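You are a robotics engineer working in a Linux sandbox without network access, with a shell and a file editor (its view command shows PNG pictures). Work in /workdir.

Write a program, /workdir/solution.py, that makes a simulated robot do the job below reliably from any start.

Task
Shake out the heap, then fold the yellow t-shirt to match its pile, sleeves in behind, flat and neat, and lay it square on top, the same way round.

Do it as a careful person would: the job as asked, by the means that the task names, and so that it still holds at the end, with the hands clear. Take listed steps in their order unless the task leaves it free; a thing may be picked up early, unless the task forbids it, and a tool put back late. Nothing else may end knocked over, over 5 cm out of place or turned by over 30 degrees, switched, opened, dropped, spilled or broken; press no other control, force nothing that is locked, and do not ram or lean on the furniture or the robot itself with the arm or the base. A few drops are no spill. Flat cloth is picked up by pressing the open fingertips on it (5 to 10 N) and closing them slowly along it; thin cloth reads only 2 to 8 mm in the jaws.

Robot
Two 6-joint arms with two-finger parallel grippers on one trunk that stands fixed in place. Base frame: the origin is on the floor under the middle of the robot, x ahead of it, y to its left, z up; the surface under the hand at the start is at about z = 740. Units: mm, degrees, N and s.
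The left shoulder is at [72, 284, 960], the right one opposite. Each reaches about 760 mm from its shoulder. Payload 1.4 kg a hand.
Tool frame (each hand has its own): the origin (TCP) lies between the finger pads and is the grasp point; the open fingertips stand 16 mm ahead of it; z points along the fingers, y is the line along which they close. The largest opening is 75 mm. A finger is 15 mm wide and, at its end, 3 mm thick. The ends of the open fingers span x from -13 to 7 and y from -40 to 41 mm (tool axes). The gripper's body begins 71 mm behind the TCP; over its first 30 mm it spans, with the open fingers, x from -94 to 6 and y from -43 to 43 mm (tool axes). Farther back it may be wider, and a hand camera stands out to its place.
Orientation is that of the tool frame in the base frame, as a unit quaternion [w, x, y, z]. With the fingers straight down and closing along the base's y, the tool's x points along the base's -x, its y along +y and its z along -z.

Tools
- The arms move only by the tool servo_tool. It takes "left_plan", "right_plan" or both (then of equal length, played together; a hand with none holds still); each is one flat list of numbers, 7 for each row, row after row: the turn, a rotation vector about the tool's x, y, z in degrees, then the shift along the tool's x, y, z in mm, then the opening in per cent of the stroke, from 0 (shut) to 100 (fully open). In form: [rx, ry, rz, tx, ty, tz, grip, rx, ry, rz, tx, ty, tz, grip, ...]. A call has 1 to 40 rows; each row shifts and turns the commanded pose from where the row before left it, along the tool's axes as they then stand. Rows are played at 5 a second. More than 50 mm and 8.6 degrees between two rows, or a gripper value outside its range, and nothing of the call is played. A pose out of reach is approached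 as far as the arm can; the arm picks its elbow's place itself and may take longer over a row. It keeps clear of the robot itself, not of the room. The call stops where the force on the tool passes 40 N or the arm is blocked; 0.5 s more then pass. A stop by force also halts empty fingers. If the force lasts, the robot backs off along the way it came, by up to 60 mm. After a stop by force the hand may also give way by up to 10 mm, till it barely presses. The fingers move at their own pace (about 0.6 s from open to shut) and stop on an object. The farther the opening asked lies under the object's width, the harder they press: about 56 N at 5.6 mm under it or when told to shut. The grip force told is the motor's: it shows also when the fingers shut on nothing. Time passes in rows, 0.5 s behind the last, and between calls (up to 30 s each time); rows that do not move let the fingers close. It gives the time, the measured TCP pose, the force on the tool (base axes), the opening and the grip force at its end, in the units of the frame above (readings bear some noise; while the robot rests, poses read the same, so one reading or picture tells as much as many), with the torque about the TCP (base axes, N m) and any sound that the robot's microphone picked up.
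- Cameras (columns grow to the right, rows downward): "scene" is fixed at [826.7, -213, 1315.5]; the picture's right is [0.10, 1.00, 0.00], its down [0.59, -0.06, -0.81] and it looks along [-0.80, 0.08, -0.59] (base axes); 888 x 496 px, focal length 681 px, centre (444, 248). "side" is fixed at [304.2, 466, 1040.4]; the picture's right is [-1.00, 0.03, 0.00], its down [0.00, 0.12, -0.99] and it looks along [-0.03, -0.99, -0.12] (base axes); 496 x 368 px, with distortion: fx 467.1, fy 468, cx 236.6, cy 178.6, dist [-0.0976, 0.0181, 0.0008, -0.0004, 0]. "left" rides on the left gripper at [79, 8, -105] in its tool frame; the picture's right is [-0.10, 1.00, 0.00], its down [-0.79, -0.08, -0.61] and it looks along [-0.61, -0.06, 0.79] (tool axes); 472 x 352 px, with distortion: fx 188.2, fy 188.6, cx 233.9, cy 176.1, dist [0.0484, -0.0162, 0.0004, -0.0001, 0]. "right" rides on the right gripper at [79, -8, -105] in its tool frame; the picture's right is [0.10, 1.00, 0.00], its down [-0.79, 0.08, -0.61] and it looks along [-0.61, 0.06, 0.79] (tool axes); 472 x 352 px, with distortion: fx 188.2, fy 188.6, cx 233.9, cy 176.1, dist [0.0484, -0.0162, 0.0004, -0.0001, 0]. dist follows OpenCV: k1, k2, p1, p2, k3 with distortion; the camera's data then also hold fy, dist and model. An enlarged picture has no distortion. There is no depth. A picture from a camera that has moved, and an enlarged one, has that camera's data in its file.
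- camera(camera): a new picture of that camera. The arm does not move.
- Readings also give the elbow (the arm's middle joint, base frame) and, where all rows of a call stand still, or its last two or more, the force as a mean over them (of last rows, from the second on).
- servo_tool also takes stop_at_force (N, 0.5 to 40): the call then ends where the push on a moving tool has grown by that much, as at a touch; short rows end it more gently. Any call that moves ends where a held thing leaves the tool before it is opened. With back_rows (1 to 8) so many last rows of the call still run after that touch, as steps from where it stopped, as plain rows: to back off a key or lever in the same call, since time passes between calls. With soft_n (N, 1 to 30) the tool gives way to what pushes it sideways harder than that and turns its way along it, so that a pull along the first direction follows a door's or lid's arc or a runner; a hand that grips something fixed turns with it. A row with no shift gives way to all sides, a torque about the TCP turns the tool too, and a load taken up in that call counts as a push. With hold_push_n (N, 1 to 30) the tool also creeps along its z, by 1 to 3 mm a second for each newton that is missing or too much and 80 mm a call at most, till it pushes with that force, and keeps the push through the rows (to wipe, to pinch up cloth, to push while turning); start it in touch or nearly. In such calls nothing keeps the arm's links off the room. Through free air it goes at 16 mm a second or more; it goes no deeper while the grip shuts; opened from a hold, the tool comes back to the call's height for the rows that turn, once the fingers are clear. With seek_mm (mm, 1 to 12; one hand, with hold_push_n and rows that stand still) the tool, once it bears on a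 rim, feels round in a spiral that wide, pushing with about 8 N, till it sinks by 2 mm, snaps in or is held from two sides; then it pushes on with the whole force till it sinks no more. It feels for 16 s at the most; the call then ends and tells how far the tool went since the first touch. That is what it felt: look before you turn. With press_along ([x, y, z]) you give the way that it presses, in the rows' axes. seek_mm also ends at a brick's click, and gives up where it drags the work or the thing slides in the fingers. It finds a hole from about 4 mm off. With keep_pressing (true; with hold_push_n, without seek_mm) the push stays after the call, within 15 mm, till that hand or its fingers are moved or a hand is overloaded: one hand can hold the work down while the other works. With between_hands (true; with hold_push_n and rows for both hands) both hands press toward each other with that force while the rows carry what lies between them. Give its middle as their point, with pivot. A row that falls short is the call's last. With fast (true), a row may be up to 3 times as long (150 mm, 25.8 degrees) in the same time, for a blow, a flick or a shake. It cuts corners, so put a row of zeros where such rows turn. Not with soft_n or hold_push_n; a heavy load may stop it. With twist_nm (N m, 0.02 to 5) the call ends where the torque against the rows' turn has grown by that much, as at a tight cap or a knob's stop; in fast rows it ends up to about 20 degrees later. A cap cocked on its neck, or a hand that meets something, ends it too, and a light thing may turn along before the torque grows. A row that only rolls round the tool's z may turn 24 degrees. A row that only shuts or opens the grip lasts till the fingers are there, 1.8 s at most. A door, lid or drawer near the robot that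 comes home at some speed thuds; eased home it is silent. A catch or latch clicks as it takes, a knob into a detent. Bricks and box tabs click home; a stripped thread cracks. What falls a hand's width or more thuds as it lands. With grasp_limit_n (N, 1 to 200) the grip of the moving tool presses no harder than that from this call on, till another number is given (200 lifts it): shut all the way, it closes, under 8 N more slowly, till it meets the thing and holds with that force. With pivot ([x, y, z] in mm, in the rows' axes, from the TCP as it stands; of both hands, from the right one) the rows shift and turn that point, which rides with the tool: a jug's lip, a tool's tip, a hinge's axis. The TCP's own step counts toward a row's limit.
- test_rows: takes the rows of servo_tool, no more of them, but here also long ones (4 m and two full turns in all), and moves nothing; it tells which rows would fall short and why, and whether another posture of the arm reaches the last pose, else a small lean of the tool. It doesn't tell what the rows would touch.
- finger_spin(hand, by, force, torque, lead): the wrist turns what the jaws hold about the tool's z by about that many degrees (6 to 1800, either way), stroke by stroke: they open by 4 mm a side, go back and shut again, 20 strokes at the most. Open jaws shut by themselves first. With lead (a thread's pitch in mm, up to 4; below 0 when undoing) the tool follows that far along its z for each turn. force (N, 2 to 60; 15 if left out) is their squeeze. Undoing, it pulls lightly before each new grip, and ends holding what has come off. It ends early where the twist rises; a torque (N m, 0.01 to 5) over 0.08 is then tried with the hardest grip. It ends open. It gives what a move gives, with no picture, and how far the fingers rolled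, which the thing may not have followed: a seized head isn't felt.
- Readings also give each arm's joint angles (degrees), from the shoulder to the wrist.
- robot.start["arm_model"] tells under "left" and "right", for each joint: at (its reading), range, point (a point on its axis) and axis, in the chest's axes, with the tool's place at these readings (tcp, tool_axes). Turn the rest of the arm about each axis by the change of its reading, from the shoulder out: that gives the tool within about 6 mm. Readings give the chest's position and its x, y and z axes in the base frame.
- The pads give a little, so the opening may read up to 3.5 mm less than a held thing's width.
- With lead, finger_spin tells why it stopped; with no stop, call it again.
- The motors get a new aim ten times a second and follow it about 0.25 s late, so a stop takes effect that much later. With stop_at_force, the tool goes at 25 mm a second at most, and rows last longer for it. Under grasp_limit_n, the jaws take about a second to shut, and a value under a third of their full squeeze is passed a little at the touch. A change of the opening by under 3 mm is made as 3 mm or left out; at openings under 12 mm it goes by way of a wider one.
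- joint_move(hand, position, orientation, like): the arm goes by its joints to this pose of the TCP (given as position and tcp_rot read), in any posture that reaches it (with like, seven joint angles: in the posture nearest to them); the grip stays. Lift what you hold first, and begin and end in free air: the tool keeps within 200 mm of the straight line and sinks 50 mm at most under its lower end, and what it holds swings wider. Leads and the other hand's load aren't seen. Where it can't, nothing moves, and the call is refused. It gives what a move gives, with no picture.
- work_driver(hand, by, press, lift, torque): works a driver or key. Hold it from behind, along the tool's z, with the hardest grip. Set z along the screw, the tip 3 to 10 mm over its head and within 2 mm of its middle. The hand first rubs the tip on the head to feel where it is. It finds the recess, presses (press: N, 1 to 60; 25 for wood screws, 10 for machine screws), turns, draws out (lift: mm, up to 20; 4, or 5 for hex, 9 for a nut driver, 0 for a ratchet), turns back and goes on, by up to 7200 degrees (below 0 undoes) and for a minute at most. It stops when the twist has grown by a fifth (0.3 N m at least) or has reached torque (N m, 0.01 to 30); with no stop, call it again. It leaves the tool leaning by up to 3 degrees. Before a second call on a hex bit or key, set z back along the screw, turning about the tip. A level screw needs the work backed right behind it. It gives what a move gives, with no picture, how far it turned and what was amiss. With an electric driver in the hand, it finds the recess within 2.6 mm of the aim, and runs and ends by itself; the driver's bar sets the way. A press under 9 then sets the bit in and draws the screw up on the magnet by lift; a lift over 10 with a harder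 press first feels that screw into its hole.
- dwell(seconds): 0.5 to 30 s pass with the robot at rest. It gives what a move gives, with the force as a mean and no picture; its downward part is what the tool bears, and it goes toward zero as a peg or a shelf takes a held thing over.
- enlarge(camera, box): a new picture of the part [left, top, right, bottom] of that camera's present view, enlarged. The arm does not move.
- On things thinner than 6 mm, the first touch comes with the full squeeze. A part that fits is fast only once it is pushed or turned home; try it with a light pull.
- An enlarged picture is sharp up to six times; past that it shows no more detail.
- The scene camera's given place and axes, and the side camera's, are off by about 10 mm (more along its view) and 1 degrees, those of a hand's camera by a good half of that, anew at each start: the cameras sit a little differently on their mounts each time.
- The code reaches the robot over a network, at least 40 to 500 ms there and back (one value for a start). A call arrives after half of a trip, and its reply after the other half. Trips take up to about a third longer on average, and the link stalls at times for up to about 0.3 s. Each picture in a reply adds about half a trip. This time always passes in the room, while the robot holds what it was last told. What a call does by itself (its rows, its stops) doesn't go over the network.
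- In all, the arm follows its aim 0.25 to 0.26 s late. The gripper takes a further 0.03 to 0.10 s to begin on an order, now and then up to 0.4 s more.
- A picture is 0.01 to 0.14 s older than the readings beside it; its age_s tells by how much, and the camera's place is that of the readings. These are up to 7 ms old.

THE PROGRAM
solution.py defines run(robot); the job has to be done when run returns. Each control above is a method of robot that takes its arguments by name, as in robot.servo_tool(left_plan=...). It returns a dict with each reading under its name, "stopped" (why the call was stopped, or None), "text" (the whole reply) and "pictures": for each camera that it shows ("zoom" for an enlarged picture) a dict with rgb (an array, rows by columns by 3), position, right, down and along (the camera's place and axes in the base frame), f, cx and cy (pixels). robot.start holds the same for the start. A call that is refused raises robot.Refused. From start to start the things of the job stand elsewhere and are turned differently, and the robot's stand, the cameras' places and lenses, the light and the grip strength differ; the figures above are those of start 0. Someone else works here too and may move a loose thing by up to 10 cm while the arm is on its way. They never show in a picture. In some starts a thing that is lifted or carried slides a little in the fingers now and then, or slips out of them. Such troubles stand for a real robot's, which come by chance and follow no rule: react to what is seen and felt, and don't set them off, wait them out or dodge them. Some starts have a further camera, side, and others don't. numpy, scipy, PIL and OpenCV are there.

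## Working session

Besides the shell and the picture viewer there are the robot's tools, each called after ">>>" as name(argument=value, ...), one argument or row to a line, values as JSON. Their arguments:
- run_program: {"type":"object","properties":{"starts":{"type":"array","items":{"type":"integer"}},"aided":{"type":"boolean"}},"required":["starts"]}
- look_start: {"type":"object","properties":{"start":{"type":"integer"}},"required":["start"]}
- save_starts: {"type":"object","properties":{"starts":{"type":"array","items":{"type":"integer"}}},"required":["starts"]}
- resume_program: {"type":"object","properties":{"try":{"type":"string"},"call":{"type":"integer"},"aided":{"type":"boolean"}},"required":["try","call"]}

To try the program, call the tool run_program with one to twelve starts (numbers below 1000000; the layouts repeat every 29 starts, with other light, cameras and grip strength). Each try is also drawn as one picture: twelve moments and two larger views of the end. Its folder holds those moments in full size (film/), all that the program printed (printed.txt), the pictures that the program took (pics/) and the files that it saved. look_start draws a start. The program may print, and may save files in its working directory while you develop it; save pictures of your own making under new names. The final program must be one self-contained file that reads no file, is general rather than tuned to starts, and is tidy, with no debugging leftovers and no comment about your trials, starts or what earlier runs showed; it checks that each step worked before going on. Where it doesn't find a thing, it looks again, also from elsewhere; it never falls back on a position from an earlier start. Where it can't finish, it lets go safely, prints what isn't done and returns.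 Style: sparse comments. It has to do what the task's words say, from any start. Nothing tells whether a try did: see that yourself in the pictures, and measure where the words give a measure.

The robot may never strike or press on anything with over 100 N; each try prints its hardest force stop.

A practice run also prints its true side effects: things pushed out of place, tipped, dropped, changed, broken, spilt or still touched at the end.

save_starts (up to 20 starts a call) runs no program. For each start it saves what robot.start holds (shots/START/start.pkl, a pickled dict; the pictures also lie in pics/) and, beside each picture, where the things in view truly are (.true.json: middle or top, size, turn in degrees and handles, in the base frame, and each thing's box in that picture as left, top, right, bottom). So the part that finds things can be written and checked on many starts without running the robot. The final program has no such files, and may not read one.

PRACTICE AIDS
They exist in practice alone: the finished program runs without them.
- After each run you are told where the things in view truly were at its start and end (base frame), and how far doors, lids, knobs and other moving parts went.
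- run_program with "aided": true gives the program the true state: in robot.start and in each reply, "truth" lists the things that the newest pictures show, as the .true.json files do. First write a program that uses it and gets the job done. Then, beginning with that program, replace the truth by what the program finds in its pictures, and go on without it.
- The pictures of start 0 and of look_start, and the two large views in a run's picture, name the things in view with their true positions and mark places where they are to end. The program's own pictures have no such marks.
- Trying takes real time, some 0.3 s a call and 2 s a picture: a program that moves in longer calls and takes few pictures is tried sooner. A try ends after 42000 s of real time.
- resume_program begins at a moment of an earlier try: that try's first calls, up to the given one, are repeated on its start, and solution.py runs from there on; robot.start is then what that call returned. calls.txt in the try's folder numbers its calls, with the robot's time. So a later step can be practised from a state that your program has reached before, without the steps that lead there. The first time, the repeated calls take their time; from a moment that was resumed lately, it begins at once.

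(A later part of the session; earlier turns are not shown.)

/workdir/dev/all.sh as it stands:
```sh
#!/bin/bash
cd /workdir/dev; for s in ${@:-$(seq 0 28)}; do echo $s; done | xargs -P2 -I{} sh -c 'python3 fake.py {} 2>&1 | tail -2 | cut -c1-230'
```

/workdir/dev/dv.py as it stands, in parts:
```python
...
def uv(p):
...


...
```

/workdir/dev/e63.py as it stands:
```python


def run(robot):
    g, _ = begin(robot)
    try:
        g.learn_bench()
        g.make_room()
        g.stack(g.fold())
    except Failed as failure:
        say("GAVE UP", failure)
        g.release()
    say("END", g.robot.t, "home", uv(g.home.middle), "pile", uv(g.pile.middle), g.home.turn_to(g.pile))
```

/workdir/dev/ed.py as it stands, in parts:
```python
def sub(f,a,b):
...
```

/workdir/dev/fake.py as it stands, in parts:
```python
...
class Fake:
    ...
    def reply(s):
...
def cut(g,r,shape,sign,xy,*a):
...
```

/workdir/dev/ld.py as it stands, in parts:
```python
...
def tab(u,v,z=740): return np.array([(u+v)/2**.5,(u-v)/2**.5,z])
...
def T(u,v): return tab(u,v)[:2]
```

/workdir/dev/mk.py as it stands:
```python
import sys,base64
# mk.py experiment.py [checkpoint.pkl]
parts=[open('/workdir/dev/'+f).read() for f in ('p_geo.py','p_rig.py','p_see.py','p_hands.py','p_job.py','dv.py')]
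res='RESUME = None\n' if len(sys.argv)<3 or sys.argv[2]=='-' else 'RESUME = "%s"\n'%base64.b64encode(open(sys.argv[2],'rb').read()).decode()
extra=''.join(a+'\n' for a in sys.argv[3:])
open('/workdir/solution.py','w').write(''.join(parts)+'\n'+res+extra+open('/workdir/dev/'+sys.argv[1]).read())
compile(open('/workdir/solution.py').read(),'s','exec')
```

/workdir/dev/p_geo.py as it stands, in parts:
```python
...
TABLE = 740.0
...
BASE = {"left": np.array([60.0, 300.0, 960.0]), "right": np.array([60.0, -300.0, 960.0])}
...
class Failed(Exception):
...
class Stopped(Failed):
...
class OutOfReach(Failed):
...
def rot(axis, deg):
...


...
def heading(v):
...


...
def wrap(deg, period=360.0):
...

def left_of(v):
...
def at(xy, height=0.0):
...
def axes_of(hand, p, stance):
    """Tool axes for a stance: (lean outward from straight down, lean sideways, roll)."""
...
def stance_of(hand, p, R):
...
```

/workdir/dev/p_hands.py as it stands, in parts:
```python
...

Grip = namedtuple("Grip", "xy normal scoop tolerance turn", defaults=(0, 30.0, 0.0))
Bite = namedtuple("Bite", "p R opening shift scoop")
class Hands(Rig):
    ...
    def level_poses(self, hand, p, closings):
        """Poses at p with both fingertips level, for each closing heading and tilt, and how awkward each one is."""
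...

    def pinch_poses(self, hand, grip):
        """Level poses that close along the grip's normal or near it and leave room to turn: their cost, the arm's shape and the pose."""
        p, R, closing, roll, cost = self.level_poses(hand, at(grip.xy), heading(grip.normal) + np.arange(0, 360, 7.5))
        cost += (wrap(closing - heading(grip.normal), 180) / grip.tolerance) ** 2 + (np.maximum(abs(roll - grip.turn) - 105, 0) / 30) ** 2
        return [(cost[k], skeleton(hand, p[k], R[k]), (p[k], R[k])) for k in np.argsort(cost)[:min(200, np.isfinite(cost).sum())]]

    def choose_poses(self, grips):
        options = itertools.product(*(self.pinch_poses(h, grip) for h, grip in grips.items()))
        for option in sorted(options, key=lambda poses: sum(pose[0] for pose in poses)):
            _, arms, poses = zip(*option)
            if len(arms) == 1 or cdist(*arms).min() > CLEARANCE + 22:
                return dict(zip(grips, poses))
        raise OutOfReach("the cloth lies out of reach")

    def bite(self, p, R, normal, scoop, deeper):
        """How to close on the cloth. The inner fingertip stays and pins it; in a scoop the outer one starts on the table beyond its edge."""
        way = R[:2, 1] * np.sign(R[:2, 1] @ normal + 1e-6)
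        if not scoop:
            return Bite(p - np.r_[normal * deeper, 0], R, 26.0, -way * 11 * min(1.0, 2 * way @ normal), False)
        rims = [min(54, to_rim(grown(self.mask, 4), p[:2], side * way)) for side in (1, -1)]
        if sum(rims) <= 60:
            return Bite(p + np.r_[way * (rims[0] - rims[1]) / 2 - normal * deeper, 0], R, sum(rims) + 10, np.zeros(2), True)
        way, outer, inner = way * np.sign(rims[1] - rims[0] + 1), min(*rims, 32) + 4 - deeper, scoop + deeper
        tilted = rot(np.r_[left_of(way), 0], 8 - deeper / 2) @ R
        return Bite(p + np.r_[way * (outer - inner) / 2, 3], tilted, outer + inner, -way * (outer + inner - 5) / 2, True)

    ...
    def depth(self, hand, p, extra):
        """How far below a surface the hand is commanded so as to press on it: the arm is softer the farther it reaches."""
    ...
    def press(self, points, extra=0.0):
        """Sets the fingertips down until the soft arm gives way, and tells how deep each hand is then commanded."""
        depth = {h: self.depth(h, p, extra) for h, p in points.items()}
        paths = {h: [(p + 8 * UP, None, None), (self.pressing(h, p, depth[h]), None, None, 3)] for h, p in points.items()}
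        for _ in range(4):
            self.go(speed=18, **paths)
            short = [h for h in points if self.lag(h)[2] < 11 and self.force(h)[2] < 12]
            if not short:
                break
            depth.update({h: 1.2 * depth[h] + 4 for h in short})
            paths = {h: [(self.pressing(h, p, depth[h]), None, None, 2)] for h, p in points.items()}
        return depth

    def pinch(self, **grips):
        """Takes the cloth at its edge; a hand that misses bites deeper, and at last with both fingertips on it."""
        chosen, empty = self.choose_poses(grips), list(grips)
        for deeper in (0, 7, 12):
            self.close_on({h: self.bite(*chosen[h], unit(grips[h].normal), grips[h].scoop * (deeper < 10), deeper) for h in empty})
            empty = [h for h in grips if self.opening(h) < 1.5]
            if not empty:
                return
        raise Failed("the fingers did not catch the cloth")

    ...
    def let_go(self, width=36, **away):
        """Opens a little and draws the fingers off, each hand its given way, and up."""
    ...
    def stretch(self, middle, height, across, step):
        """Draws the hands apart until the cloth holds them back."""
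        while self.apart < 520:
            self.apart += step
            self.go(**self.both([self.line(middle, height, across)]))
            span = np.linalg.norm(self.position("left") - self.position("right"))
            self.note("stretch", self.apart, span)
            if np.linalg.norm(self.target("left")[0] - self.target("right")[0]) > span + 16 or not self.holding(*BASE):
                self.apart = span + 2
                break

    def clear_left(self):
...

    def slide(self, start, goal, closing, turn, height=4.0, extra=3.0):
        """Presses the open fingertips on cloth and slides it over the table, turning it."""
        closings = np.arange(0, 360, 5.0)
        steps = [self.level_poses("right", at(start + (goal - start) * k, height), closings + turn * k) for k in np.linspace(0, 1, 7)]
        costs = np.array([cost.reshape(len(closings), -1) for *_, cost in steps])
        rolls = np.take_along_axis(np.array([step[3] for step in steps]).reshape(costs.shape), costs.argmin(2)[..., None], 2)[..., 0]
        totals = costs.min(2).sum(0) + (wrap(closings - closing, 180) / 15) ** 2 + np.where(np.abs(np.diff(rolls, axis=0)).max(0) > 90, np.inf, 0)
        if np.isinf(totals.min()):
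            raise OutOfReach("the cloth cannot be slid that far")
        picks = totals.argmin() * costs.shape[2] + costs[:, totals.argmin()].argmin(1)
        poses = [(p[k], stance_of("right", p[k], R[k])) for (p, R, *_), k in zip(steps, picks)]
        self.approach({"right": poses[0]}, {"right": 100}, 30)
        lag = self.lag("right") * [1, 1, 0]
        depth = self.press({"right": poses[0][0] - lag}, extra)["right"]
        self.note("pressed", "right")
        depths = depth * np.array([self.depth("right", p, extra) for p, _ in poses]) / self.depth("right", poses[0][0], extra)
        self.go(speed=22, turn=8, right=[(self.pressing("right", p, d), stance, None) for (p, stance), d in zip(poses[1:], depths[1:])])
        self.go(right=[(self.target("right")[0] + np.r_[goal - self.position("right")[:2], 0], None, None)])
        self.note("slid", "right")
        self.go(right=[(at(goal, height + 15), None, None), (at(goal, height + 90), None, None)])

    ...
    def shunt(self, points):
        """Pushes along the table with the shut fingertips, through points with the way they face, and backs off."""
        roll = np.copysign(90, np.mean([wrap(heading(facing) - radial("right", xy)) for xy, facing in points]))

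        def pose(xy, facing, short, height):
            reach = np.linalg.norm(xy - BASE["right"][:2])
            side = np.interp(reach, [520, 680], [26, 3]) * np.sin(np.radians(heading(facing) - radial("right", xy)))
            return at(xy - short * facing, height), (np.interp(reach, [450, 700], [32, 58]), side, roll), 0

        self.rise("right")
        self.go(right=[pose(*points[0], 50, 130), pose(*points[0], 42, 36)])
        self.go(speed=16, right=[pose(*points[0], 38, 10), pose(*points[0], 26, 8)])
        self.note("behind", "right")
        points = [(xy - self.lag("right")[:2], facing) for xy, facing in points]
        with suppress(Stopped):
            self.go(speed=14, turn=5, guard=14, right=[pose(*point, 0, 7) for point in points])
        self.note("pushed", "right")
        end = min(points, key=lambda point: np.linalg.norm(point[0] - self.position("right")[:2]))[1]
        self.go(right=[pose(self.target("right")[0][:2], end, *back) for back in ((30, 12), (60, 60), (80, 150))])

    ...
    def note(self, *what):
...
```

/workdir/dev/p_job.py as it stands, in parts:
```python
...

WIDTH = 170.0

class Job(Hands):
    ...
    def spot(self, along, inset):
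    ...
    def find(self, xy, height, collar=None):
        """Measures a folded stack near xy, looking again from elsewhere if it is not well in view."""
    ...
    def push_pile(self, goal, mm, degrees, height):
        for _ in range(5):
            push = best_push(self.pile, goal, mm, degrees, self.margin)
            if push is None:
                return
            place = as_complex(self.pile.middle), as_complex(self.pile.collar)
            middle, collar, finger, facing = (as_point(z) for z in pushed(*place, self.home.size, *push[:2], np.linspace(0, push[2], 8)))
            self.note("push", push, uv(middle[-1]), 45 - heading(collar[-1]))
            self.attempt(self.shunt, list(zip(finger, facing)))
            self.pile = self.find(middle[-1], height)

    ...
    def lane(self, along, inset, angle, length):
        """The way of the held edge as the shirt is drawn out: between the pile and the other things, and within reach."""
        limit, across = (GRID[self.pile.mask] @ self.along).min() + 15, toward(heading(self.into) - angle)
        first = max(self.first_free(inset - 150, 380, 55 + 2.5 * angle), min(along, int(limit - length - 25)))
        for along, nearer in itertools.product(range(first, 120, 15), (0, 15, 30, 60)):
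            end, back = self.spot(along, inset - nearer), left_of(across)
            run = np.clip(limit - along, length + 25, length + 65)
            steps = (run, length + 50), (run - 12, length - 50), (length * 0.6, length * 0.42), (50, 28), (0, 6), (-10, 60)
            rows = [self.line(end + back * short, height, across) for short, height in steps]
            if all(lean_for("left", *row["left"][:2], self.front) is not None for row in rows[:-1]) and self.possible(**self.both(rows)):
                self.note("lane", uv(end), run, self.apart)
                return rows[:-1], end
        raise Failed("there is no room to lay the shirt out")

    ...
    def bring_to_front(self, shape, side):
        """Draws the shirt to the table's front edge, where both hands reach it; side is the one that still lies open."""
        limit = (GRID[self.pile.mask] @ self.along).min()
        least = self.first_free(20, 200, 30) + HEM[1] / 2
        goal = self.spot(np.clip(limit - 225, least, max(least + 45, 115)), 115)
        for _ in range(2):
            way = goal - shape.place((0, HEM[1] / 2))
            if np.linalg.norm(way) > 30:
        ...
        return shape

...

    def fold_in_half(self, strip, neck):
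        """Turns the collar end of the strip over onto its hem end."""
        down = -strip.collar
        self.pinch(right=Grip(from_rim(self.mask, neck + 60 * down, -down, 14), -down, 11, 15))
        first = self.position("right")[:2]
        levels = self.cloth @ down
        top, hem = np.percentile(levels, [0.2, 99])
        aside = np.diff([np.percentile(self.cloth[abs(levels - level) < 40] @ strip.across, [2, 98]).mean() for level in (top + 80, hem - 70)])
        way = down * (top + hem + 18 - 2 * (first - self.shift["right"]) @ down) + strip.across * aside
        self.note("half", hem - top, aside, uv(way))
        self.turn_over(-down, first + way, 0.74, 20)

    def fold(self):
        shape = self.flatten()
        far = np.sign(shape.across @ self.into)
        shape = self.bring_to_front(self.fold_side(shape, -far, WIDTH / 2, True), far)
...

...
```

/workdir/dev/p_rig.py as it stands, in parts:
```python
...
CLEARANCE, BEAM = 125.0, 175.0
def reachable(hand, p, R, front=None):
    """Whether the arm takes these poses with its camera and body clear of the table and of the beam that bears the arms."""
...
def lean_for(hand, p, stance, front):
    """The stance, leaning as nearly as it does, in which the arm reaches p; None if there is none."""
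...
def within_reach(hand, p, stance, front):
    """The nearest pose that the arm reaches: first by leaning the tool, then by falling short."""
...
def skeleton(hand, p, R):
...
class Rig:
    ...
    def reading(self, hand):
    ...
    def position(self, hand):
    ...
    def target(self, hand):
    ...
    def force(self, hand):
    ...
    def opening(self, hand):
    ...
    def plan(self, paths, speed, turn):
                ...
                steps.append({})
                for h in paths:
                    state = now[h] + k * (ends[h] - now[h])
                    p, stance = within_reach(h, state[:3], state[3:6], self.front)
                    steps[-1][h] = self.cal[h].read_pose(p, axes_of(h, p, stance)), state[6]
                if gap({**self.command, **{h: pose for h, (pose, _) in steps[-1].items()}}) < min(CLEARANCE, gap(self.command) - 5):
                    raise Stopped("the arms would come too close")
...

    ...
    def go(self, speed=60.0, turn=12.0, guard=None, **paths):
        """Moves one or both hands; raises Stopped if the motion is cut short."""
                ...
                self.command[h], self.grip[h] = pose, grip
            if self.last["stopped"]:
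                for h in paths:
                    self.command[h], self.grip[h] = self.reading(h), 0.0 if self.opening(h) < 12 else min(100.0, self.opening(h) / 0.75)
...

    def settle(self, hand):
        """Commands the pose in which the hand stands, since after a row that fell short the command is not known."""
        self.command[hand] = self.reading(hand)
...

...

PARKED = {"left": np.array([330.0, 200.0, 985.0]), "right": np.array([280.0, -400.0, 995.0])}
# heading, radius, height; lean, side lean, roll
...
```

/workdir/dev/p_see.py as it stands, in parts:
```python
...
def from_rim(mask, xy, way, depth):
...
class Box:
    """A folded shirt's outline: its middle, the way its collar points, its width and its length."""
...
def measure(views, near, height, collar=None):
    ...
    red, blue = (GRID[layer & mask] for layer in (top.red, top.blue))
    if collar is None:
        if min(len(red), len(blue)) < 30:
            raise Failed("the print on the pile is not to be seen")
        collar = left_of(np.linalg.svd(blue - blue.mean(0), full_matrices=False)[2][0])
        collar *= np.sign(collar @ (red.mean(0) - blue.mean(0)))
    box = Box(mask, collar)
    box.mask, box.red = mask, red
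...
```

View /workdir/v/a.jpg

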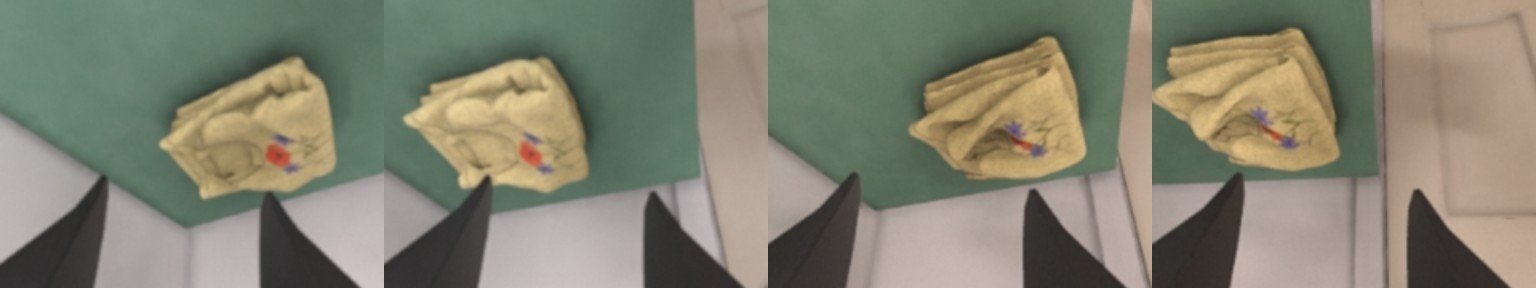

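```bash
cd /workdir/dev; mkdir -p old/c12; cp p_*.py old/c12/; cat ed.py; sed -n 1,200p fake.py; grep -il "someone\|moved by\|nudge" ../runs/05*/printed.txt ../runs/05*/calls.txt | head; ls ../runs/058_start5
```

```text
def sub(f,a,b):
    s=open(f).read()
    assert s.count(a)==1,(f,a,s.count(a))
    open(f,'w').write(s.replace(a,b))
def cut(f,a,b,new):
    s=open(f).read(); i=s.index(a); j=s.index(b,i) if b else len(s)
    open(f,'w').write(s[:i]+new+s[j:])
G,R,S,H,J='p_geo.py','p_rig.py','p_see.py','p_hands.py','p_job.py'
# kinematic dry run of solution.py: catches coding errors and unreachable rows
import sys,pickle,os,numpy as np,importlib.util,glob,json
D='/tmp/fake'+sys.argv[1]; os.makedirs(D,exist_ok=True); os.chdir(D)
spec=importlib.util.spec_from_file_location('sol','/workdir/solution.py'); S=importlib.util.module_from_spec(spec); spec.loader.exec_module(S)
from scipy.spatial.transform import Rotation as Rot
class Refused(Exception): pass
class Fake:
    Refused=Refused
    def __init__(s,n):
        s.start=pickle.load(open('/workdir/shots/%d/start.pkl'%n,'rb'))
        th={}
        for f in glob.glob('/workdir/shots/%d/pics/*.true.json'%n):
            for t in json.load(open(f))['things']: th[t['name']+str(t['centre'])]=t
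        s.start['truth']=list(th.values())
        s.t=s.start['time']; s.pose={}; s.grip={}
        for h in('left','right'):
            w,x,y,z=s.start[h+'_tcp_rot']; s.pose[h]=(np.array(s.start[h+'_position'],float),Rot.from_quat([x,y,z,w]).as_matrix()); s.grip[h]=100
        W.setup(n,s.start['truth'])
    def reply(s):
        r=dict(time=s.t,stopped=None,text='',truth=s.start['truth'])
        for h,(p,R) in s.pose.items():
            r[h+'_position']=list(p+[0,0,max(0,W.floor(p+R@S.TCP_TO_TIP)-(p+R@S.TCP_TO_TIP)[2])]); r[h+'_tcp_rot']=list(np.roll(Rot.from_matrix(R).as_quat(),1)); r[h+'_ft_force']=[0,0,max(0,756-p[2])]; r[h+'_opening']=max(3,s.grip[h]*.75)
        if W.limit:
            a,b=[np.array(r[h+'_position'])+s.pose[h][1]@S.TCP_TO_TIP for h in S.BASE]; over=max(0,np.linalg.norm(b-a)-W.limit)/2*S.unit(b-a)
            r['left_position']=list(r['left_position']+over); r['right_position']=list(r['right_position']-over)
        return r
    def servo_tool(s,fast=False,**kw):
        for h in s.pose:
            if h+'_plan' in kw:
                rows=np.array(kw[h+'_plan']).reshape(-1,7); assert len(rows)<=40
                p,R=s.pose[h]
                for r in rows:
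                    assert np.linalg.norm(r[:3])<(25.8 if fast else 8.6) and np.linalg.norm(r[3:6])<(150 if fast else 50) and 0<=r[6]<=100,r
                    p=p+R@r[3:6]; R=R@Rot.from_rotvec(np.radians(r[:3])).as_matrix()
                    if S.slack(h,p+R@S.TCP_TO_TIP,R)<-2: print('unreachable',h,p,S.inverse(h,p,R))
                s.pose[h]=p,R; s.grip[h]=r[6]
        s.t+=len(rows)*.2+.6
        return s.reply()
    def test_rows(s,**kw): return dict(text='every row is in reach')
    def dwell(s,seconds): s.t+=seconds; return s.reply()
    def camera(s,camera):
        pic=dict(s.start['pictures'][camera])
        if camera in s.pose:
            p,R=s.pose[camera]; place,axes=S.nominal_mount(camera); A=R@axes
            pic.update(position=p+R@(place+S.TCP_TO_TIP),right=A[:,0],down=A[:,1],along=A[:,2]); pic['rgb']=W.render(pic,camera)
        return dict(pictures={camera:pic},truth=s.start['truth'])
    def enlarge(s,camera,box):
        r=s.camera(camera); return dict(pictures={'zoom':r['pictures'][camera]})

class World:
    limit=0
    def setup(w,n,truth):
        w.du,w.dv=S.STAND[n]; w.A=n in (0,6,7,9,10,11,14,15,16,18,19,21,22,23,25,26,27)
        t=max([t for t in truth if 'folded' in t['name']] or [pickle.load(open('/workdir/dev/piles.pkl','rb')).get(n) or dict(centre=[*S.T(470,600),770],yaw=-135)],key=lambda t:t['centre'][2])
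        w.pile=S.Shape(t['centre'][:2],S.toward(t['yaw']+90))
        w.state='heap'; w.shape=S.Shape(S.T(112+w.du,455+w.dv),(1,0)); w.cut=[230,230]; w.cor=[0,0]; w.up=False
    def floor(w,p):
        return 772 if (abs(w.pile.local(p[:2]))<(62,78)).all() else 742
    def render(w,pic,hand):
        v=S.View(pic,hand); h,wd=352,472
        px=np.mgrid[0:h:2,0:wd:2][::-1].reshape(2,-1).T+.5
        P=v.on_plane(px,0); u,vv=(P[:,0]+P[:,1])/2**.5-w.du,(P[:,0]-P[:,1])/2**.5-w.dv
        im=np.tile([170,130,100],(len(P),1)); im[vv>870]=200
        im[(vv>350)&(vv<870)&(u<610)&(u>-450)]=(105,138,123)
        im[(np.hypot(u+190,vv-470)<35)|((u<-170)&(vv>530)&(vv<830))]=(170,130,100)
        Y=(200,190,130)
        def flower(x,y):
            im[np.hypot(x,y)<19]=(210,70,50); im[np.hypot(abs(x)-36,y-10)<13]=(110,105,170)
        x,y=w.shape.local(v.on_plane(px,4)).T
        if w.state=='heap':
            im[np.hypot(x,y)<85]=Y
            if not w.A: im[np.hypot(x+40,y+40)<12]=(210,70,50)
        elif w.state=='long': im[np.hypot(x*3,y)<190]=Y
        elif w.state=='pack':
            im[(abs(x)<90)&(y>0)&(y<195)]=Y; flower(x,y-80)
        elif w.state in('flat','flop'):
            m=S.sample(w.shape.area(),v.on_plane(px,4))>.5
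            m&=(x<w.cut[0])&(-x<w.cut[1])&(x<140+w.cor[0]*(170-y)+(y<170)*99)&(-x<140+w.cor[1]*(170-y)+(y<170)*99)
            if w.state=='flop': m&=y>110
            im[m]=Y
            if w.up: flower(x,y-135)
        for z in (0,20,41):
            x,y=w.pile.local(v.on_plane(px,z)).T; im[(abs(x)<80)&(abs(y)<95)]=Y
        flower(x,15-y)
        return S.cv2.resize(im.reshape(h//2,wd//2,3).astype(np.uint8),(wd,h))
W=World()
def after(name,f,before=None):
    old=getattr(S.Job,name)
    def new(g,*a,**k):
        if before: before(g,*a)
        r=old(g,*a,**k); f(g,r,*a); return r
    setattr(S.Job,name,new)
def lane(g,r,*a): W.lane=(r[1]+S.left_of(S.toward(S.heading(g.into)-a[2])),r[1])
def laid(g,r,*a):
    start,end=W.lane; way=S.unit(end-start); W.limit=0
    if W.state=='heap': W.state,W.up,W.shape='flop',W.A,S.Shape(end+way*110,-way)
    else: W.state,W.up,W.shape='flat',False,S.Shape(end-way*378,way)
def hold(g,*a): W.limit=420 if W.state=='heap' else 262
def cut(g,r,shape,sign,xy,*a):
    k=int(sign*shape.across@W.shape.across<0)
    if shape.local(xy)[1]>250: W.cor[k]=.27
    else: W.cut[k]=90
def twisted(g,r,*a): W.A=False
def slid(g,r,start,goal,closing,turn,*a):
    R=S.rot(S.UP,turn)[:2,:2]
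    W.shape=S.Shape(goal+R@(W.shape.neck-start),R@W.shape.down)
def halved(g,r,*a): W.state,W.shape='pack',S.Shape(W.shape.place((0,390)),-W.shape.down)
def drawn(g,r,start,goal,*a): W.pile=S.Shape(W.pile.neck+goal-start,W.pile.down)
def onto(g,r,*a): W.state='gone'
def shunted(g,r,points):
    z,c,_,_=S.pushed(S.as_complex(W.pile.neck),S.as_complex(W.pile.down),(160,190),*W.push); W.pile=S.Shape(S.as_point(z),S.as_point(c))
oldbest=S.best_push
def best(pile,*a):
    W.push=oldbest(pile,*a); return W.push
S.best_push=best
for n,f in dict(lane=lane,fold_edge=cut,slide=slid,fold_in_half=halved,draw=drawn,draw_onto=onto,shunt=shunted).items(): after(n,f)
after('shake_and_lay',laid,hold)
def swap(g,*a): W.A=False; W.state='long'; W.shape=S.Shape(g.spot(150,70),g.along)
def swapped(g,*a): W.state='heap'
after('change_hands',swapped,swap)
def _cal(c,v):
    for k in c.values(): k.clear=np.ones((352,472),bool); k.colour=np.log(np.array([109/142,142/127.]))
    for w in v: c[w.hand].correct(w)
    return 0.0
S.calibrate=_cal
f=Fake(int(sys.argv[1])); S.run(f)
L=open('log.txt').read().split('\n')
print('start',sys.argv[1],[l.strip() for l in L if 'FAILED' in l or 'GAVE' in l or 'END' in l], 'pushes',sum(' push ' in l for l in L),'slides',sum('slid ' in l for l in L))
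c053.pkl
c078.pkl
c090.pkl
c102.pkl
c114.pkl
c126.pkl
calls.txt
film
film.png
log.txt
pics
printed.txt
solution.py
v043_cal.pkl
v047_find.pkl
v053_shirt.pkl
v078_shirt.pkl
v090_shirt.pkl
v102_shirt.pkl
v114_shirt.pkl
v126_shirt.pkl
```

```bash
cd /workdir/dev; python3 - <<'E'
from ed import *
# rig
sub(R,'''                for h in paths:
                    self.command[h], self.grip[h] = self.reading(h), 0.0 if self.opening(h) < 12 else min(100.0, self.opening(h) / 0.75)
                raise Stopped(self.last["stopped"])
''','''                for h in paths:
                    self.grip[h] = 0.0 if self.opening(h) < 12 else min(100.0, self.opening(h) / 0.75)
                    self.settle(h)
                raise Stopped(why)
''')
sub(R,'''            if self.last["stopped"]:
''','''            if why := self.last["stopped"]:
''')
sub(R,"since after a row that fell short the command is not known","since after a motion was cut short the command is not known")
sub(R,'"left": np.array([330.0, 200.0, 985.0])','"left": np.array([310.0, 290.0, 985.0])')
# hands
cut(H,'    def pinch_poses(','    def bite(','''    def pinch_poses(self, hand, grip):
        """Level poses that close along the grip's normal or near it and leave room to turn."""
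        p, R, closing, roll, cost = self.level_poses(hand, at(grip.xy), heading(grip.normal) + np.arange(0, 360, 7.5))
        return p, R, cost + (wrap(closing - heading(grip.normal), 180) / grip.tolerance) ** 2 + (np.maximum(abs(roll - grip.turn) - 105, 0) / 30) ** 2

    def poses_like(self, hand, p, wanted):
        """Poses at p, and how far each one is from the wanted axes."""
        R = axes_of(hand, p, np.mgrid[-32:73:8, -48:49:8, -104:105:13].reshape(3, -1))
        p = np.tile(p, (len(R), 1))
        return p, R, np.where(reachable(hand, p, R, self.front), np.sum((R - wanted) ** 2 * [1, 3, 1], axis=(1, 2)), np.inf)

    def choose_poses(self, options):
        """Of each hand's poses, the least awkward ones that keep the arms apart."""
        ranked = [[(cost[k], skeleton(h, p[k], R[k]), (p[k], R[k])) for k in np.argsort(cost)[:200] if np.isfinite(cost[k])]
                  for h, (p, R, cost) in options.items()]
        for option in sorted(itertools.product(*ranked), key=lambda poses: sum(pose[0] for pose in poses)):
            _, arms, poses = zip(*option)
            if len(arms) == 1 or cdist(*arms).min() > CLEARANCE + 22:
                return dict(zip(options, poses))
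        raise OutOfReach("the cloth lies out of reach")

''')
sub(H,'chosen, empty = self.choose_poses(grips), list(grips)','chosen, empty = self.choose_poses({h: self.pinch_poses(h, grip) for h, grip in grips.items()}), list(grips)')
sub(H,'if self.lag(h)[2] < 11 and self.force(h)[2] < 12]','if self.lag(h)[2] < min(11, self.depth(h, points[h], 0) + 3) and self.force(h)[2] < 12]')
sub(H,'''        while self.apart < 520:
            self.apart += step
''','''        while self.apart < SPAN:
            self.apart = min(self.apart + step, SPAN)
''')
sub(H,'''Grip = namedtuple(''','''SPAN = 425.0
Grip = namedtuple(''')
sub(H,'''    def slide(self''','''    def turn_over_with_both(self, down, pull, goals):
        """Lifts the edge in both hands, draws the cloth back by pull, and carries the edge over to the goals."""
        flip = rot(np.r_[left_of(down), 0], FLIP)
        ends = self.choose_poses({h: self.poses_like(h, at(goals[h], 20), flip @ axes_of(h, *self.target(h))) for h in BASE})
        paths = {}
        for h, (end, R) in ends.items():
            start, stance = self.position(h)[:2] + pull, self.target(h)[1]
            way, change = end[:2] - start, stance_of(h, end, R) - stance
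            paths[h] = [(at(start + 16 * down - back, 62), None, None) for back in (pull, 0)]
            for a in np.radians([65, 95, 125, 150, 168, 180]):
                share = (1 - np.cos(a)) / 2
                paths[h].append((at(start + way * share, 20 + (0.37 * way @ down - 20) * np.sin(a)), stance + change * share, None))
        self.go(speed=32, **paths)
        self.note("halved", *BASE)
        self.note("snap")
        self.let_go(left=down, right=down)
        self.note("snap")
        self.clear_left()

    def slide(self''')
sub(H,'SPAN = 425.0','SPAN, FLIP = 425.0, 35.0')
cut(H,'''        self.go(speed=16, right=[pose(*points[0], 38, 10)''','''        self.note("pushed"''','''        self.go(speed=16, right=[pose(*points[0], 42, -12)])
        floor = self.position("right")[2] - TABLE
        self.note("floor", "right")
        self.go(speed=16, right=[pose(*points[0], 40, floor + 14), pose(*points[0], 26, floor + 5)])
        self.note("behind", "right")
        lag = self.lag("right")
        points = [(xy - lag[:2], facing) for xy, facing in points]
        with suppress(Stopped):
            self.go(speed=14, turn=5, guard=14, right=[pose(*point, 0, floor + 3.5 - 0.8 * lag[2]) for point in points])
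''')
# see
cut(S,'''    if collar is None:
        if min(len''','''    box = Box(mask, collar)''','''    if collar is None:
        if min(len(red), len(blue)) < 20:
            raise Failed("the print on the pile is not to be seen")
        collar = left_of(np.linalg.svd(blue - blue.mean(0), full_matrices=False)[2][0])
        collar *= np.sign(collar @ (red.mean(0) - blue.mean(0)))
''')
# job
sub(J,'self.pile = self.find(middle[-1], height)','self.pile = self.find(middle[-1], height, collar[-3] if height > self.level else None)')
cut(J,'''        for along, nearer in itertools''','''            steps = (run''','''        for along, nearer, spare in itertools.product(range(first, 60, 15), (0, 15, 30), (65, 25)):
            end, back = self.spot(along, inset - nearer), left_of(across)
            run = np.clip(limit - along, length + 25, length + spare)
''')
cut(J,'    def fold_in_half(','    def fold(self)','''    def fold_in_half(self, strip, neck):
        """Takes the strip by its shoulders and turns the collar end over onto the hem end."""
        down, far = -strip.collar, strip.across * np.sign(strip.across @ self.into)
        levels = self.cloth @ down
        top, hem = np.percentile(levels, [0.2, 99])
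        shoulders, skirt = (np.percentile(self.cloth[abs(levels - level) < 20] @ far, [2, 98]) for level in (top + 60, hem - 60))
        self.pinch(**{h: Grip(from_rim(self.mask, down * (top + 60) + far * side, -down, 14), -down, 11, 15, 30) for h, side in zip(BASE, shoulders + [18, -18])})
        pull = down * np.clip((self.spot(-30, 100) @ down - hem), -80, 0)
        held = {h: self.position(h)[:2] - self.shift[h] for h in BASE}
        goals = {h: xy + self.shift[h] + pull + down * (top + hem + OVER - 2 * xy @ down) + far * (skirt - shoulders).mean() for h, xy in held.items()}
        self.note("half", hem - top, shoulders, skirt, uv(pull), *[(round(xy @ down - top), round(xy @ far)) for xy in held.values()])
        self.turn_over_with_both(down, pull, goals)

''')
sub(J,'WIDTH = 170.0','WIDTH, OVER = 170.0, 12.0')
sub(J,'max(least + 45, 115)), 115)','max(least + 45, 115)), 108)')
sub('fake.py','''    def test_rows(''','''    def joint_move(s,**kw): return s.reply()
    def test_rows(''')
E
python3 mk.py e63.py; time ./all.sh 0 5 21 8; grep -h -A2 "half " /tmp/fake{0,5,21,8}/log.txt | cut -c1-150; grep -h -B2 "half " /tmp/fake{0,5}/log.txt | cut -c1-150
```

```text
start 5 ['FAILED there is no room to lay the shirt out', 'FAILED there is no room to lay the shirt out', 'FAILED there is no room to lay the shirt out', 'FAILED there is no room to lay the shirt out', 'FAILED there is no room to l
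start 0 ['FAILED a pose lies out of reach', 'FAILED a pose lies out of reach', 'FAILED a pose lies out of reach', 'GAVE UP the shirt could not be folded in half', 'END 285.7999999999997 home [473. 642.] pile [473. 642.] 0.0'] push
start 21 ['FAILED the arms would come too close', 'FAILED the arms would come too close', 'FAILED the arms would come too close', 'GAVE UP the shirt could not be folded in half', 'END 279.3999999999999 home [338. 660.] pile [414. 
start 8 ['FAILED the arms would come too close', 'FAILED the arms would come too close', 'FAILED the arms would come too close', 'GAVE UP the shirt could not be folded in half', 'END 244.59999999999977 home [510. 532.] pile [510. 
    half 381.84 [376. 549.] [376. 549.] [50.  0.] (26, 394) (24, 529)
halved   #206 t=226.8 l uv [-14. 379. 760.] err [ 0. -0.  0.] F [0. 0. 0.] open 3 st [48. 16. -0.]
halved   #206 t=226.8 r uv [-18. 531. 760.] err [ 0. -0. -0.] F [0. 0. 0.] open 3 st [  24.   16. -104.]
--
    half 381.84 [376. 547.] [375. 549.] [50.  0.] (26, 394) (25, 527)
halved   #224 t=248.6 l uv [-14. 379. 760.] err [ 0. -0.  0.] F [0. 0. 0.] open 3 st [48. 16. -0.]
halved   #224 t=248.6 r uv [-17. 530. 760.] err [ 0. -0. -0.] F [0. 0. 0.] open 3 st [  24.   16. -104.]
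--
    half 381.84 [376. 547.] [375. 549.] [50.  0.] (26, 394) (25, 527)
halved   #242 t=270.4 l uv [-14. 379. 760.] err [ 0. -0.  0.] F [0. 0. 0.] open 3 st [48. 16. -0.]
halved   #242 t=270.4 r uv [-17. 530. 760.] err [ 0. -0. -0.] F [0. 0. 0.] open 3 st [  24.   16. -104.]
--
    half 380.42 [426. 598.] [428. 600.] [72.  0.] (27, 443) (23, 586)
halved   #213 t=237.0 l uv [-10. 426. 760.] err [ 0. -0.  0.] F [0. 0. 0.] open 3 st [56. 16. 13.]
halved   #213 t=237.0 r uv [-22. 585. 760.] err [-0.  0. -0.] F [0. 0. 0.] open 3 st [40. 24. -0.]
--
    half 380.42 [427. 598.] [427. 601.] [72.  0.] (25, 445) (22, 586)
halved   #241 t=265.2 l uv [-15. 423. 760.] err [ 0. -0.  0.] F [0. 0. 0.] open 3 st [64. 16. 13.]
halved   #241 t=265.2 r uv [-23. 585. 760.] err [-0.  0. -0.] F [0. 0. 0.] open 3 st [40. 24. -0.]
--
    half 380.55 [376. 549.] [377. 550.] [1. 0.] (24, 393) (17, 531)
halved   #178 t=189.0 l uv [-12. 369. 760.] err [ 0. -0.  0.] F [0. 0. 0.] open 3 st [56. 16. 13.]
halved   #178 t=189.0 r uv [-28. 529. 760.] err [-0. -0.  0.] F [0. 0. 0.] open 3 st [40. 32. -0.]
--
    half 380.42 [378. 550.] [378. 550.] [1. 0.] (24, 395) (19, 532)
halved   #196 t=209.4 l uv [-12. 369. 760.] err [ 0. -0.  0.] F [0. 0. 0.] open 3 st [56. 16. 13.]
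halved   #196 t=209.4 r uv [-28. 528. 760.] err [ 0. -0.  0.] F [0. 0. 0.] open 3 st [40. 32. -0.]
--
    half 380.42 [378. 552.] [378. 550.] [1. 0.] (24, 395) (14, 528)
halved   #214 t=229.8 l uv [-12. 371. 760.] err [ 0. -0.  0.] F [0. 0. 0.] open 3 st [56. 16. 13.]
halved   #214 t=229.8 r uv [-34. 524. 760.] err [-0. -0.  0.] F [0. 0. 0.] open 3 st [40. 40. -0.]
pinched  #205 t=222.4 l uv [276. 379. 761.] err [ 0. -0.  0.] F [0. 0. 0.] open 3 st [52. -8. -4.]
pinched  #205 t=222.4 r uv [277. 531. 755.] err [-0. -0. -0.] F [0. 0. 0.] open 3 st [   3.   -2. -106.]
    half 381.84 [376. 549.] [376. 549.] [50.  0.] (26, 394) (24, 529)
--
pinched  #223 t=244.2 l uv [276. 379. 761.] err [ 0. -0.  0.] F [0. 0. 0.] open 3 st [52. -8. -4.]
pinched  #223 t=244.2 r uv [276. 530. 755.] err [-0. -0. -0.] F [0. 0. 0.] open 3 st [   3.   -2. -106.]
    half 381.84 [376. 547.] [375. 549.] [50.  0.] (26, 394) (25, 527)
--
pinched  #241 t=266.0 l uv [276. 379. 761.] err [ 0. -0.  0.] F [0. 0. 0.] open 3 st [52. -8. -4.]
pinched  #241 t=266.0 r uv [276. 530. 755.] err [-0. -0. -0.] F [0. 0. 0.] open 3 st [   3.   -2. -106.]
    half 381.84 [376. 547.] [375. 549.] [50.  0.] (26, 394) (25, 527)
real	0m49.119s
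user	1m17.185s
sys	0m5.553s
```

```bash
cd /workdir/dev; cat > t_half.py <<'E'
from ld import *
np.set_printoptions(precision=0)
for edge in (350,400,450):
    front=np.r_[T(0,1),edge]
    for u in (-15,-35,-55):
      for h in (20,60):
        p=tab(u,edge+35,740+h)
        print(edge,u,h,'left', [(s,r,None if (x:=lean_for('left',p,(50,s,r),front)) is None else round(x[0])) for s,r in ((16,0),(16,-30),(0,0),(0,30),(0,-30),(-20,0),(-20,30),(-20,-30),(0,80),(0,-80))])
p=tab(-15,385,760)
for st in ((50,0,0),(50,16,0),(50,0,30),(50,0,-30)):
    R=axes_of('left',p,st); print(st,'x',uv(R[:,0]*100),'y',uv(R[:,1]*100),'z',uv(R[:,2]*100))
R=rot(np.r_[left_of(T(-1,0)),0],35)@axes_of('left',tab(276,379,760),(52,0,0)); print('want','x',uv(R[:,0]*100),'y',uv(R[:,1]*100),'z',uv(R[:,2]*100),stance_of('left',p,R))
E
python3 t_half.py
```

```text
350 -15 20 left [(16, 0, 50), (16, -30, None), (0, 0, 50), (0, 30, 50), (0, -30, 50), (-20, 0, 50), (-20, 30, 50), (-20, -30, 50), (0, 80, None), (0, -80, None)]
350 -15 60 left [(16, 0, 50), (16, -30, None), (0, 0, 50), (0, 30, 50), (0, -30, 50), (-20, 0, 50), (-20, 30, 50), (-20, -30, 50), (0, 80, None), (0, -80, None)]
350 -35 20 left [(16, 0, 36), (16, -30, None), (0, 0, 50), (0, 30, 48), (0, -30, None), (-20, 0, 50), (-20, 30, 50), (-20, -30, 50), (0, 80, None), (0, -80, None)]
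350 -35 60 left [(16, 0, 36), (16, -30, None), (0, 0, 50), (0, 30, 48), (0, -30, None), (-20, 0, 50), (-20, 30, 50), (-20, -30, 50), (0, 80, None), (0, -80, None)]
350 -55 20 left [(16, 0, None), (16, -30, None), (0, 0, 50), (0, 30, None), (0, -30, None), (-20, 0, 50), (-20, 30, 50), (-20, -30, 50), (0, 80, None), (0, -80, None)]
350 -55 60 left [(16, 0, None), (16, -30, None), (0, 0, 50), (0, 30, None), (0, -30, None), (-20, 0, 50), (-20, 30, 50), (-20, -30, 50), (0, 80, None), (0, -80, None)]
400 -15 20 left [(16, 0, 50), (16, -30, 50), (0, 0, 50), (0, 30, 50), (0, -30, 50), (-20, 0, 50), (-20, 30, 50), (-20, -30, 50), (0, 80, 50), (0, -80, 50)]
400 -15 60 left [(16, 0, 50), (16, -30, 50), (0, 0, 50), (0, 30, 50), (0, -30, 50), (-20, 0, 50), (-20, 30, 50), (-20, -30, 50), (0, 80, 50), (0, -80, 50)]
400 -35 20 left [(16, 0, 50), (16, -30, 78), (0, 0, 50), (0, 30, 50), (0, -30, 50), (-20, 0, 50), (-20, 30, 50), (-20, -30, 50), (0, 80, 50), (0, -80, 44)]
400 -35 60 left [(16, 0, 50), (16, -30, 78), (0, 0, 50), (0, 30, 50), (0, -30, 50), (-20, 0, 50), (-20, 30, 50), (-20, -30, 50), (0, 80, 50), (0, -80, 44)]
400 -55 20 left [(16, 0, 50), (16, -30, None), (0, 0, 50), (0, 30, 50), (0, -30, 50), (-20, 0, 50), (-20, 30, 50), (-20, -30, 50), (0, 80, None), (0, -80, None)]
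400 -55 60 left [(16, 0, 50), (16, -30, None), (0, 0, 50), (0, 30, 50), (0, -30, 50), (-20, 0, 50), (-20, 30, 50), (-20, -30, 50), (0, 80, None), (0, -80, None)]
450 -15 20 left [(16, 0, 56), (16, -30, 53), (0, 0, 53), (0, 30, 52), (0, -30, 52), (-20, 0, 58), (-20, 30, 53), (-20, -30, 59), (0, 80, 50), (0, -80, 50)]
450 -15 60 left [(16, 0, 56), (16, -30, 53), (0, 0, 53), (0, 30, 52), (0, -30, 52), (-20, 0, 58), (-20, 30, 53), (-20, -30, 59), (0, 80, 50), (0, -80, 50)]
450 -35 20 left [(16, 0, 58), (16, -30, 54), (0, 0, 54), (0, 30, 54), (0, -30, 54), (-20, 0, 60), (-20, 30, 56), (-20, -30, 62), (0, 80, 50), (0, -80, 50)]
450 -35 60 left [(16, 0, 58), (16, -30, 54), (0, 0, 54), (0, 30, 54), (0, -30, 54), (-20, 0, 59), (-20, 30, 56), (-20, -30, 62), (0, 80, 50), (0, -80, 50)]
450 -55 20 left [(16, 0, 60), (16, -30, 58), (0, 0, 58), (0, 30, 58), (0, -30, 58), (-20, 0, 64), (-20, 30, 59), (-20, -30, 66), (0, 80, 52), (0, -80, 52)]
450 -55 60 left [(16, 0, 60), (16, -30, 58), (0, 0, 58), (0, 30, 58), (0, -30, 58), (-20, 0, 62), (-20, 30, 59), (-20, -30, 65), (0, 80, 52), (0, -80, 52)]
(50, 0, 0) x [ 28. -58. -77.] y [90. 44.  0.] z [-33.  69. -64.]
(50, 16, 0) x [ 28. -58. -77.] y [96. 23. 18.] z [ -7.  78. -62.]
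(50, 0, 30) x [ 69. -28. -66.] y [64. 67. 38.] z [-33.  69. -64.]
(50, 0, -30) x [-21. -72. -66.] y [ 92.   9. -38.] z [-33.  69. -64.]
want x [ 43. -62. -66.] y [82. -4. 57.] z [ 38.  79. -49.] [48. 43.  9.]
```

```bash
cd /workdir/dev; python3 - <<'E'
from ed import *
sub(J,'''range(first, 60, 15), (0, 15, 30), (65, 25)):
            end, back = self.spot(along, inset - nearer), left_of(across)''','''range(first, 90, 15), np.arange(inset, 120, -20), (65, 25)):
            end, back = self.spot(along, depth), left_of(across)''')
sub(J,'for along, nearer, spare in','for along, depth, spare in')
sub(J,'self.spot(-30, 100) @ down - hem), -80, 0)','self.spot(-5, 100) @ down - hem), -100, 0)')
sub(H,'''    def poses_like(self, hand, p, wanted):
        """Poses at p, and how far each one is from the wanted axes."""''','''    def poses_like(self, hand, p, wanted, way):
        """Poses at p that can go on that way, and how far each one is from the wanted axes."""''')
sub(H,'''        return p, R, np.where(reachable(hand, p, R, self.front), np.sum''','''        good = reachable(hand, p, R, self.front) & reachable(hand, p + np.r_[way, 0], R, self.front)
        return p, R, np.where(good, np.sum''')
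sub(H,'flip @ axes_of(h, *self.target(h))) for','flip @ axes_of(h, *self.target(h)), 40 * down) for')
E
python3 mk.py e63.py; time ./all.sh 0 5 21 8; grep -h -A2 "half " /tmp/fake{0,5,21,8}/log.txt | cut -c1-150; grep -h "lane " /tmp/fake{0,5,21}/log.txt | cut -c1-150
```

```text
start 0 ['FAILED the arms would come too close', 'FAILED the arms would come too close', 'FAILED the arms would come too close', 'GAVE UP the shirt could not be folded in half', 'END 286.39999999999975 home [473. 642.] pile [473. 
start 5 ['END 317.1999999999998 home [456. 605.] pile [445. 605.] 1.7899131774902344'] pushes 4 slides 2
start 21 ['FAILED the arms would come too close', 'FAILED the arms would come too close', 'FAILED the arms would come too close', 'GAVE UP the shirt could not be folded in half', 'END 279.3999999999999 home [338. 660.] pile [414. 
start 8 ['END 306.5999999999997 home [510. 532.] pile [510. 532.] -0.2078399658203125'] pushes 4 slides 1
    half 381.84 [376. 549.] [376. 549.] [75.  0.] (26, 394) (24, 529)
halved   #206 t=227.0 l uv [ 11. 379. 760.] err [ 0. -0.  0.] F [0. 0. 0.] open 3 st [48. 16. 13.]
halved   #206 t=227.0 r uv [  7. 531. 760.] err [ 0. -0. -0.] F [0. 0. 0.] open 3 st [  16.    8. -104.]
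--
    half 381.84 [376. 547.] [375. 549.] [75.  0.] (26, 394) (25, 527)
halved   #224 t=249.0 l uv [ 11. 379. 760.] err [ 0. -0.  0.] F [0. 0. 0.] open 3 st [48. 16. 13.]
halved   #224 t=249.0 r uv [  8. 530. 760.] err [ 0. -0. -0.] F [0. 0. 0.] open 3 st [  16.    8. -104.]
--
    half 381.84 [376. 547.] [375. 549.] [75.  0.] (26, 394) (25, 527)
halved   #242 t=271.0 l uv [ 11. 379. 760.] err [ 0. -0.  0.] F [0. 0. 0.] open 3 st [48. 16. 13.]
halved   #242 t=271.0 r uv [  8. 530. 760.] err [ 0. -0. -0.] F [0. 0. 0.] open 3 st [  16.    8. -104.]
--
    half 380.42 [475. 648.] [476. 649.] [82.  0.] (25, 492) (19, 630)
halved   #190 t=200.6 l uv [ 11. 467. 760.] err [0. 0. 0.] F [0. 0. 0.] open 3 st [64. 24. 13.]
halved   #190 t=200.6 r uv [ -2. 628. 760.] err [-0. -0.  0.] F [0. 0. 0.] open 3 st [48. 32. -0.]
--
    half 380.42 [426. 598.] [428. 600.] [97.  0.] (27, 443) (23, 586)
halved   #213 t=237.0 l uv [ 15. 426. 760.] err [ 0. -0.  0.] F [0. 0. 0.] open 3 st [48. 24. 13.]
halved   #213 t=237.0 r uv [  3. 585. 760.] err [ 0.  0. -0.] F [0. 0. 0.] open 3 st [40. 24. -0.]
--
    half 380.42 [427. 598.] [427. 601.] [97.  0.] (25, 445) (22, 586)
halved   #241 t=265.2 l uv [ 10. 423. 760.] err [ 0. -0.  0.] F [0. 0. 0.] open 3 st [56. 24. 13.]
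halved   #241 t=265.2 r uv [  2. 585. 760.] err [ 0.  0. -0.] F [0. 0. 0.] open 3 st [40. 24. -0.]
--
    half 380.55 [376. 549.] [377. 550.] [26.  0.] (24, 393) (17, 531)
halved   #178 t=189.0 l uv [ 13. 369. 760.] err [ 0. -0.  0.] F [0. 0. 0.] open 3 st [56.  8. 13.]
halved   #178 t=189.0 r uv [ -3. 529. 760.] err [-0. -0.  0.] F [0. 0. 0.] open 3 st [40. 32. -0.]
    lane [-55. 530.] 385.0 425.0
    lane [-55. 530.] 385.0 425.0
    lane [-60. 543.] 455.0 267.67
    lane [-72. 577.] 385.0 425.0
    lane [-97. 582.] 415.0 264.38
    lane [-55. 530.] 385.0 425.0
    lane [-55. 530.] 385.0 425.0
    lane [-95. 592.] 433.45 268.65
real	0m56.091s
user	1m33.634s
sys	0m6.024s
```

```bash
cd /workdir/dev; cat > t_half.py <<'E'
from ld import *
np.set_printoptions(precision=0)
for (l,sl,r,sr,edge) in [((11,379),(48,16,13),(7,531),(16,8,-104),350),((15,426),(48,24,13),(3,585),(40,24,0),400),((13,369),(56,8,13),(-3,529),(40,32,0),350)]:
    front=np.r_[T(0,1),edge]
    for out in (0,.4):
      o=[]
      for a,b in ((0,0),(20,4),(32,20),(40,70)):
        P={'left':within_reach('left',tab(l[0]-a,l[1]-out*a,760+b),sl,front),'right':within_reach('right',tab(r[0]-a,r[1]+out*a,760+b),sr,front)}
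        S={h:skeleton(h,p,axes_of(h,p,s)) for h,(p,s) in P.items()}
        D=cdist(*S.values()); i,j=np.unravel_index(D.argmin(),D.shape)
        o.append((round(D.min()),uv(S['left'][i]),uv(S['right'][j])))
      print(out,*o)
E
python3 t_half.py | sed 's/array//g'
```

```text
0 (158, ([  6., 333., 817.]), ([  6., 484., 863.])) (147, ([-18., 262., 909.]), ([-164.,  264.,  930.])) (135, ([-28., 262., 925.]), ([-162.,  267.,  940.])) (123, ([-38., 286., 954.]), ([-160.,  272.,  960.]))
0.4 (158, ([  6., 333., 817.]), ([  6., 484., 863.])) (148, ([-18., 254., 909.]), ([-164.,  264.,  930.])) (136, ([-29., 265., 911.]), ([-164.,  264.,  930.])) (135, ([ -24.,  260., 1032.]), ([-158.,  276., 1035.]))
0 (150, ([-26., 308., 899.]), ([-168.,  263.,  920.])) (134, ([-43., 307., 903.]), ([-168.,  263.,  920.])) (122, ([-53., 306., 919.]), ([-168.,  266.,  930.])) (112, ([-60., 306., 969.]), ([-167.,  274.,  960.]))
0.4 (150, ([-26., 308., 899.]), ([-168.,  263.,  920.])) (132, ([-42., 298., 903.]), ([-168.,  263.,  920.])) (120, ([-52., 293., 919.]), ([-168.,  266.,  930.])) (110, ([-58., 289., 969.]), ([-167.,  274.,  960.]))
0 (196, ([ 22., 284., 863.]), ([-170.,  255.,  890.])) (178, ([  4., 284., 867.]), ([-170.,  255.,  890.])) (166, ([ -9., 293., 877.]), ([-170.,  255.,  890.])) (155, ([-19., 302., 921.]), ([-169.,  266.,  930.]))
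0.4 (196, ([ 22., 284., 863.]), ([-170.,  255.,  890.])) (177, ([  2., 285., 861.]), ([-170.,  255.,  890.])) (161, ([-14., 295., 876.]), ([-170.,  255.,  890.])) (142, ([-29., 300., 953.]), ([-169.,  275.,  960.]))
```

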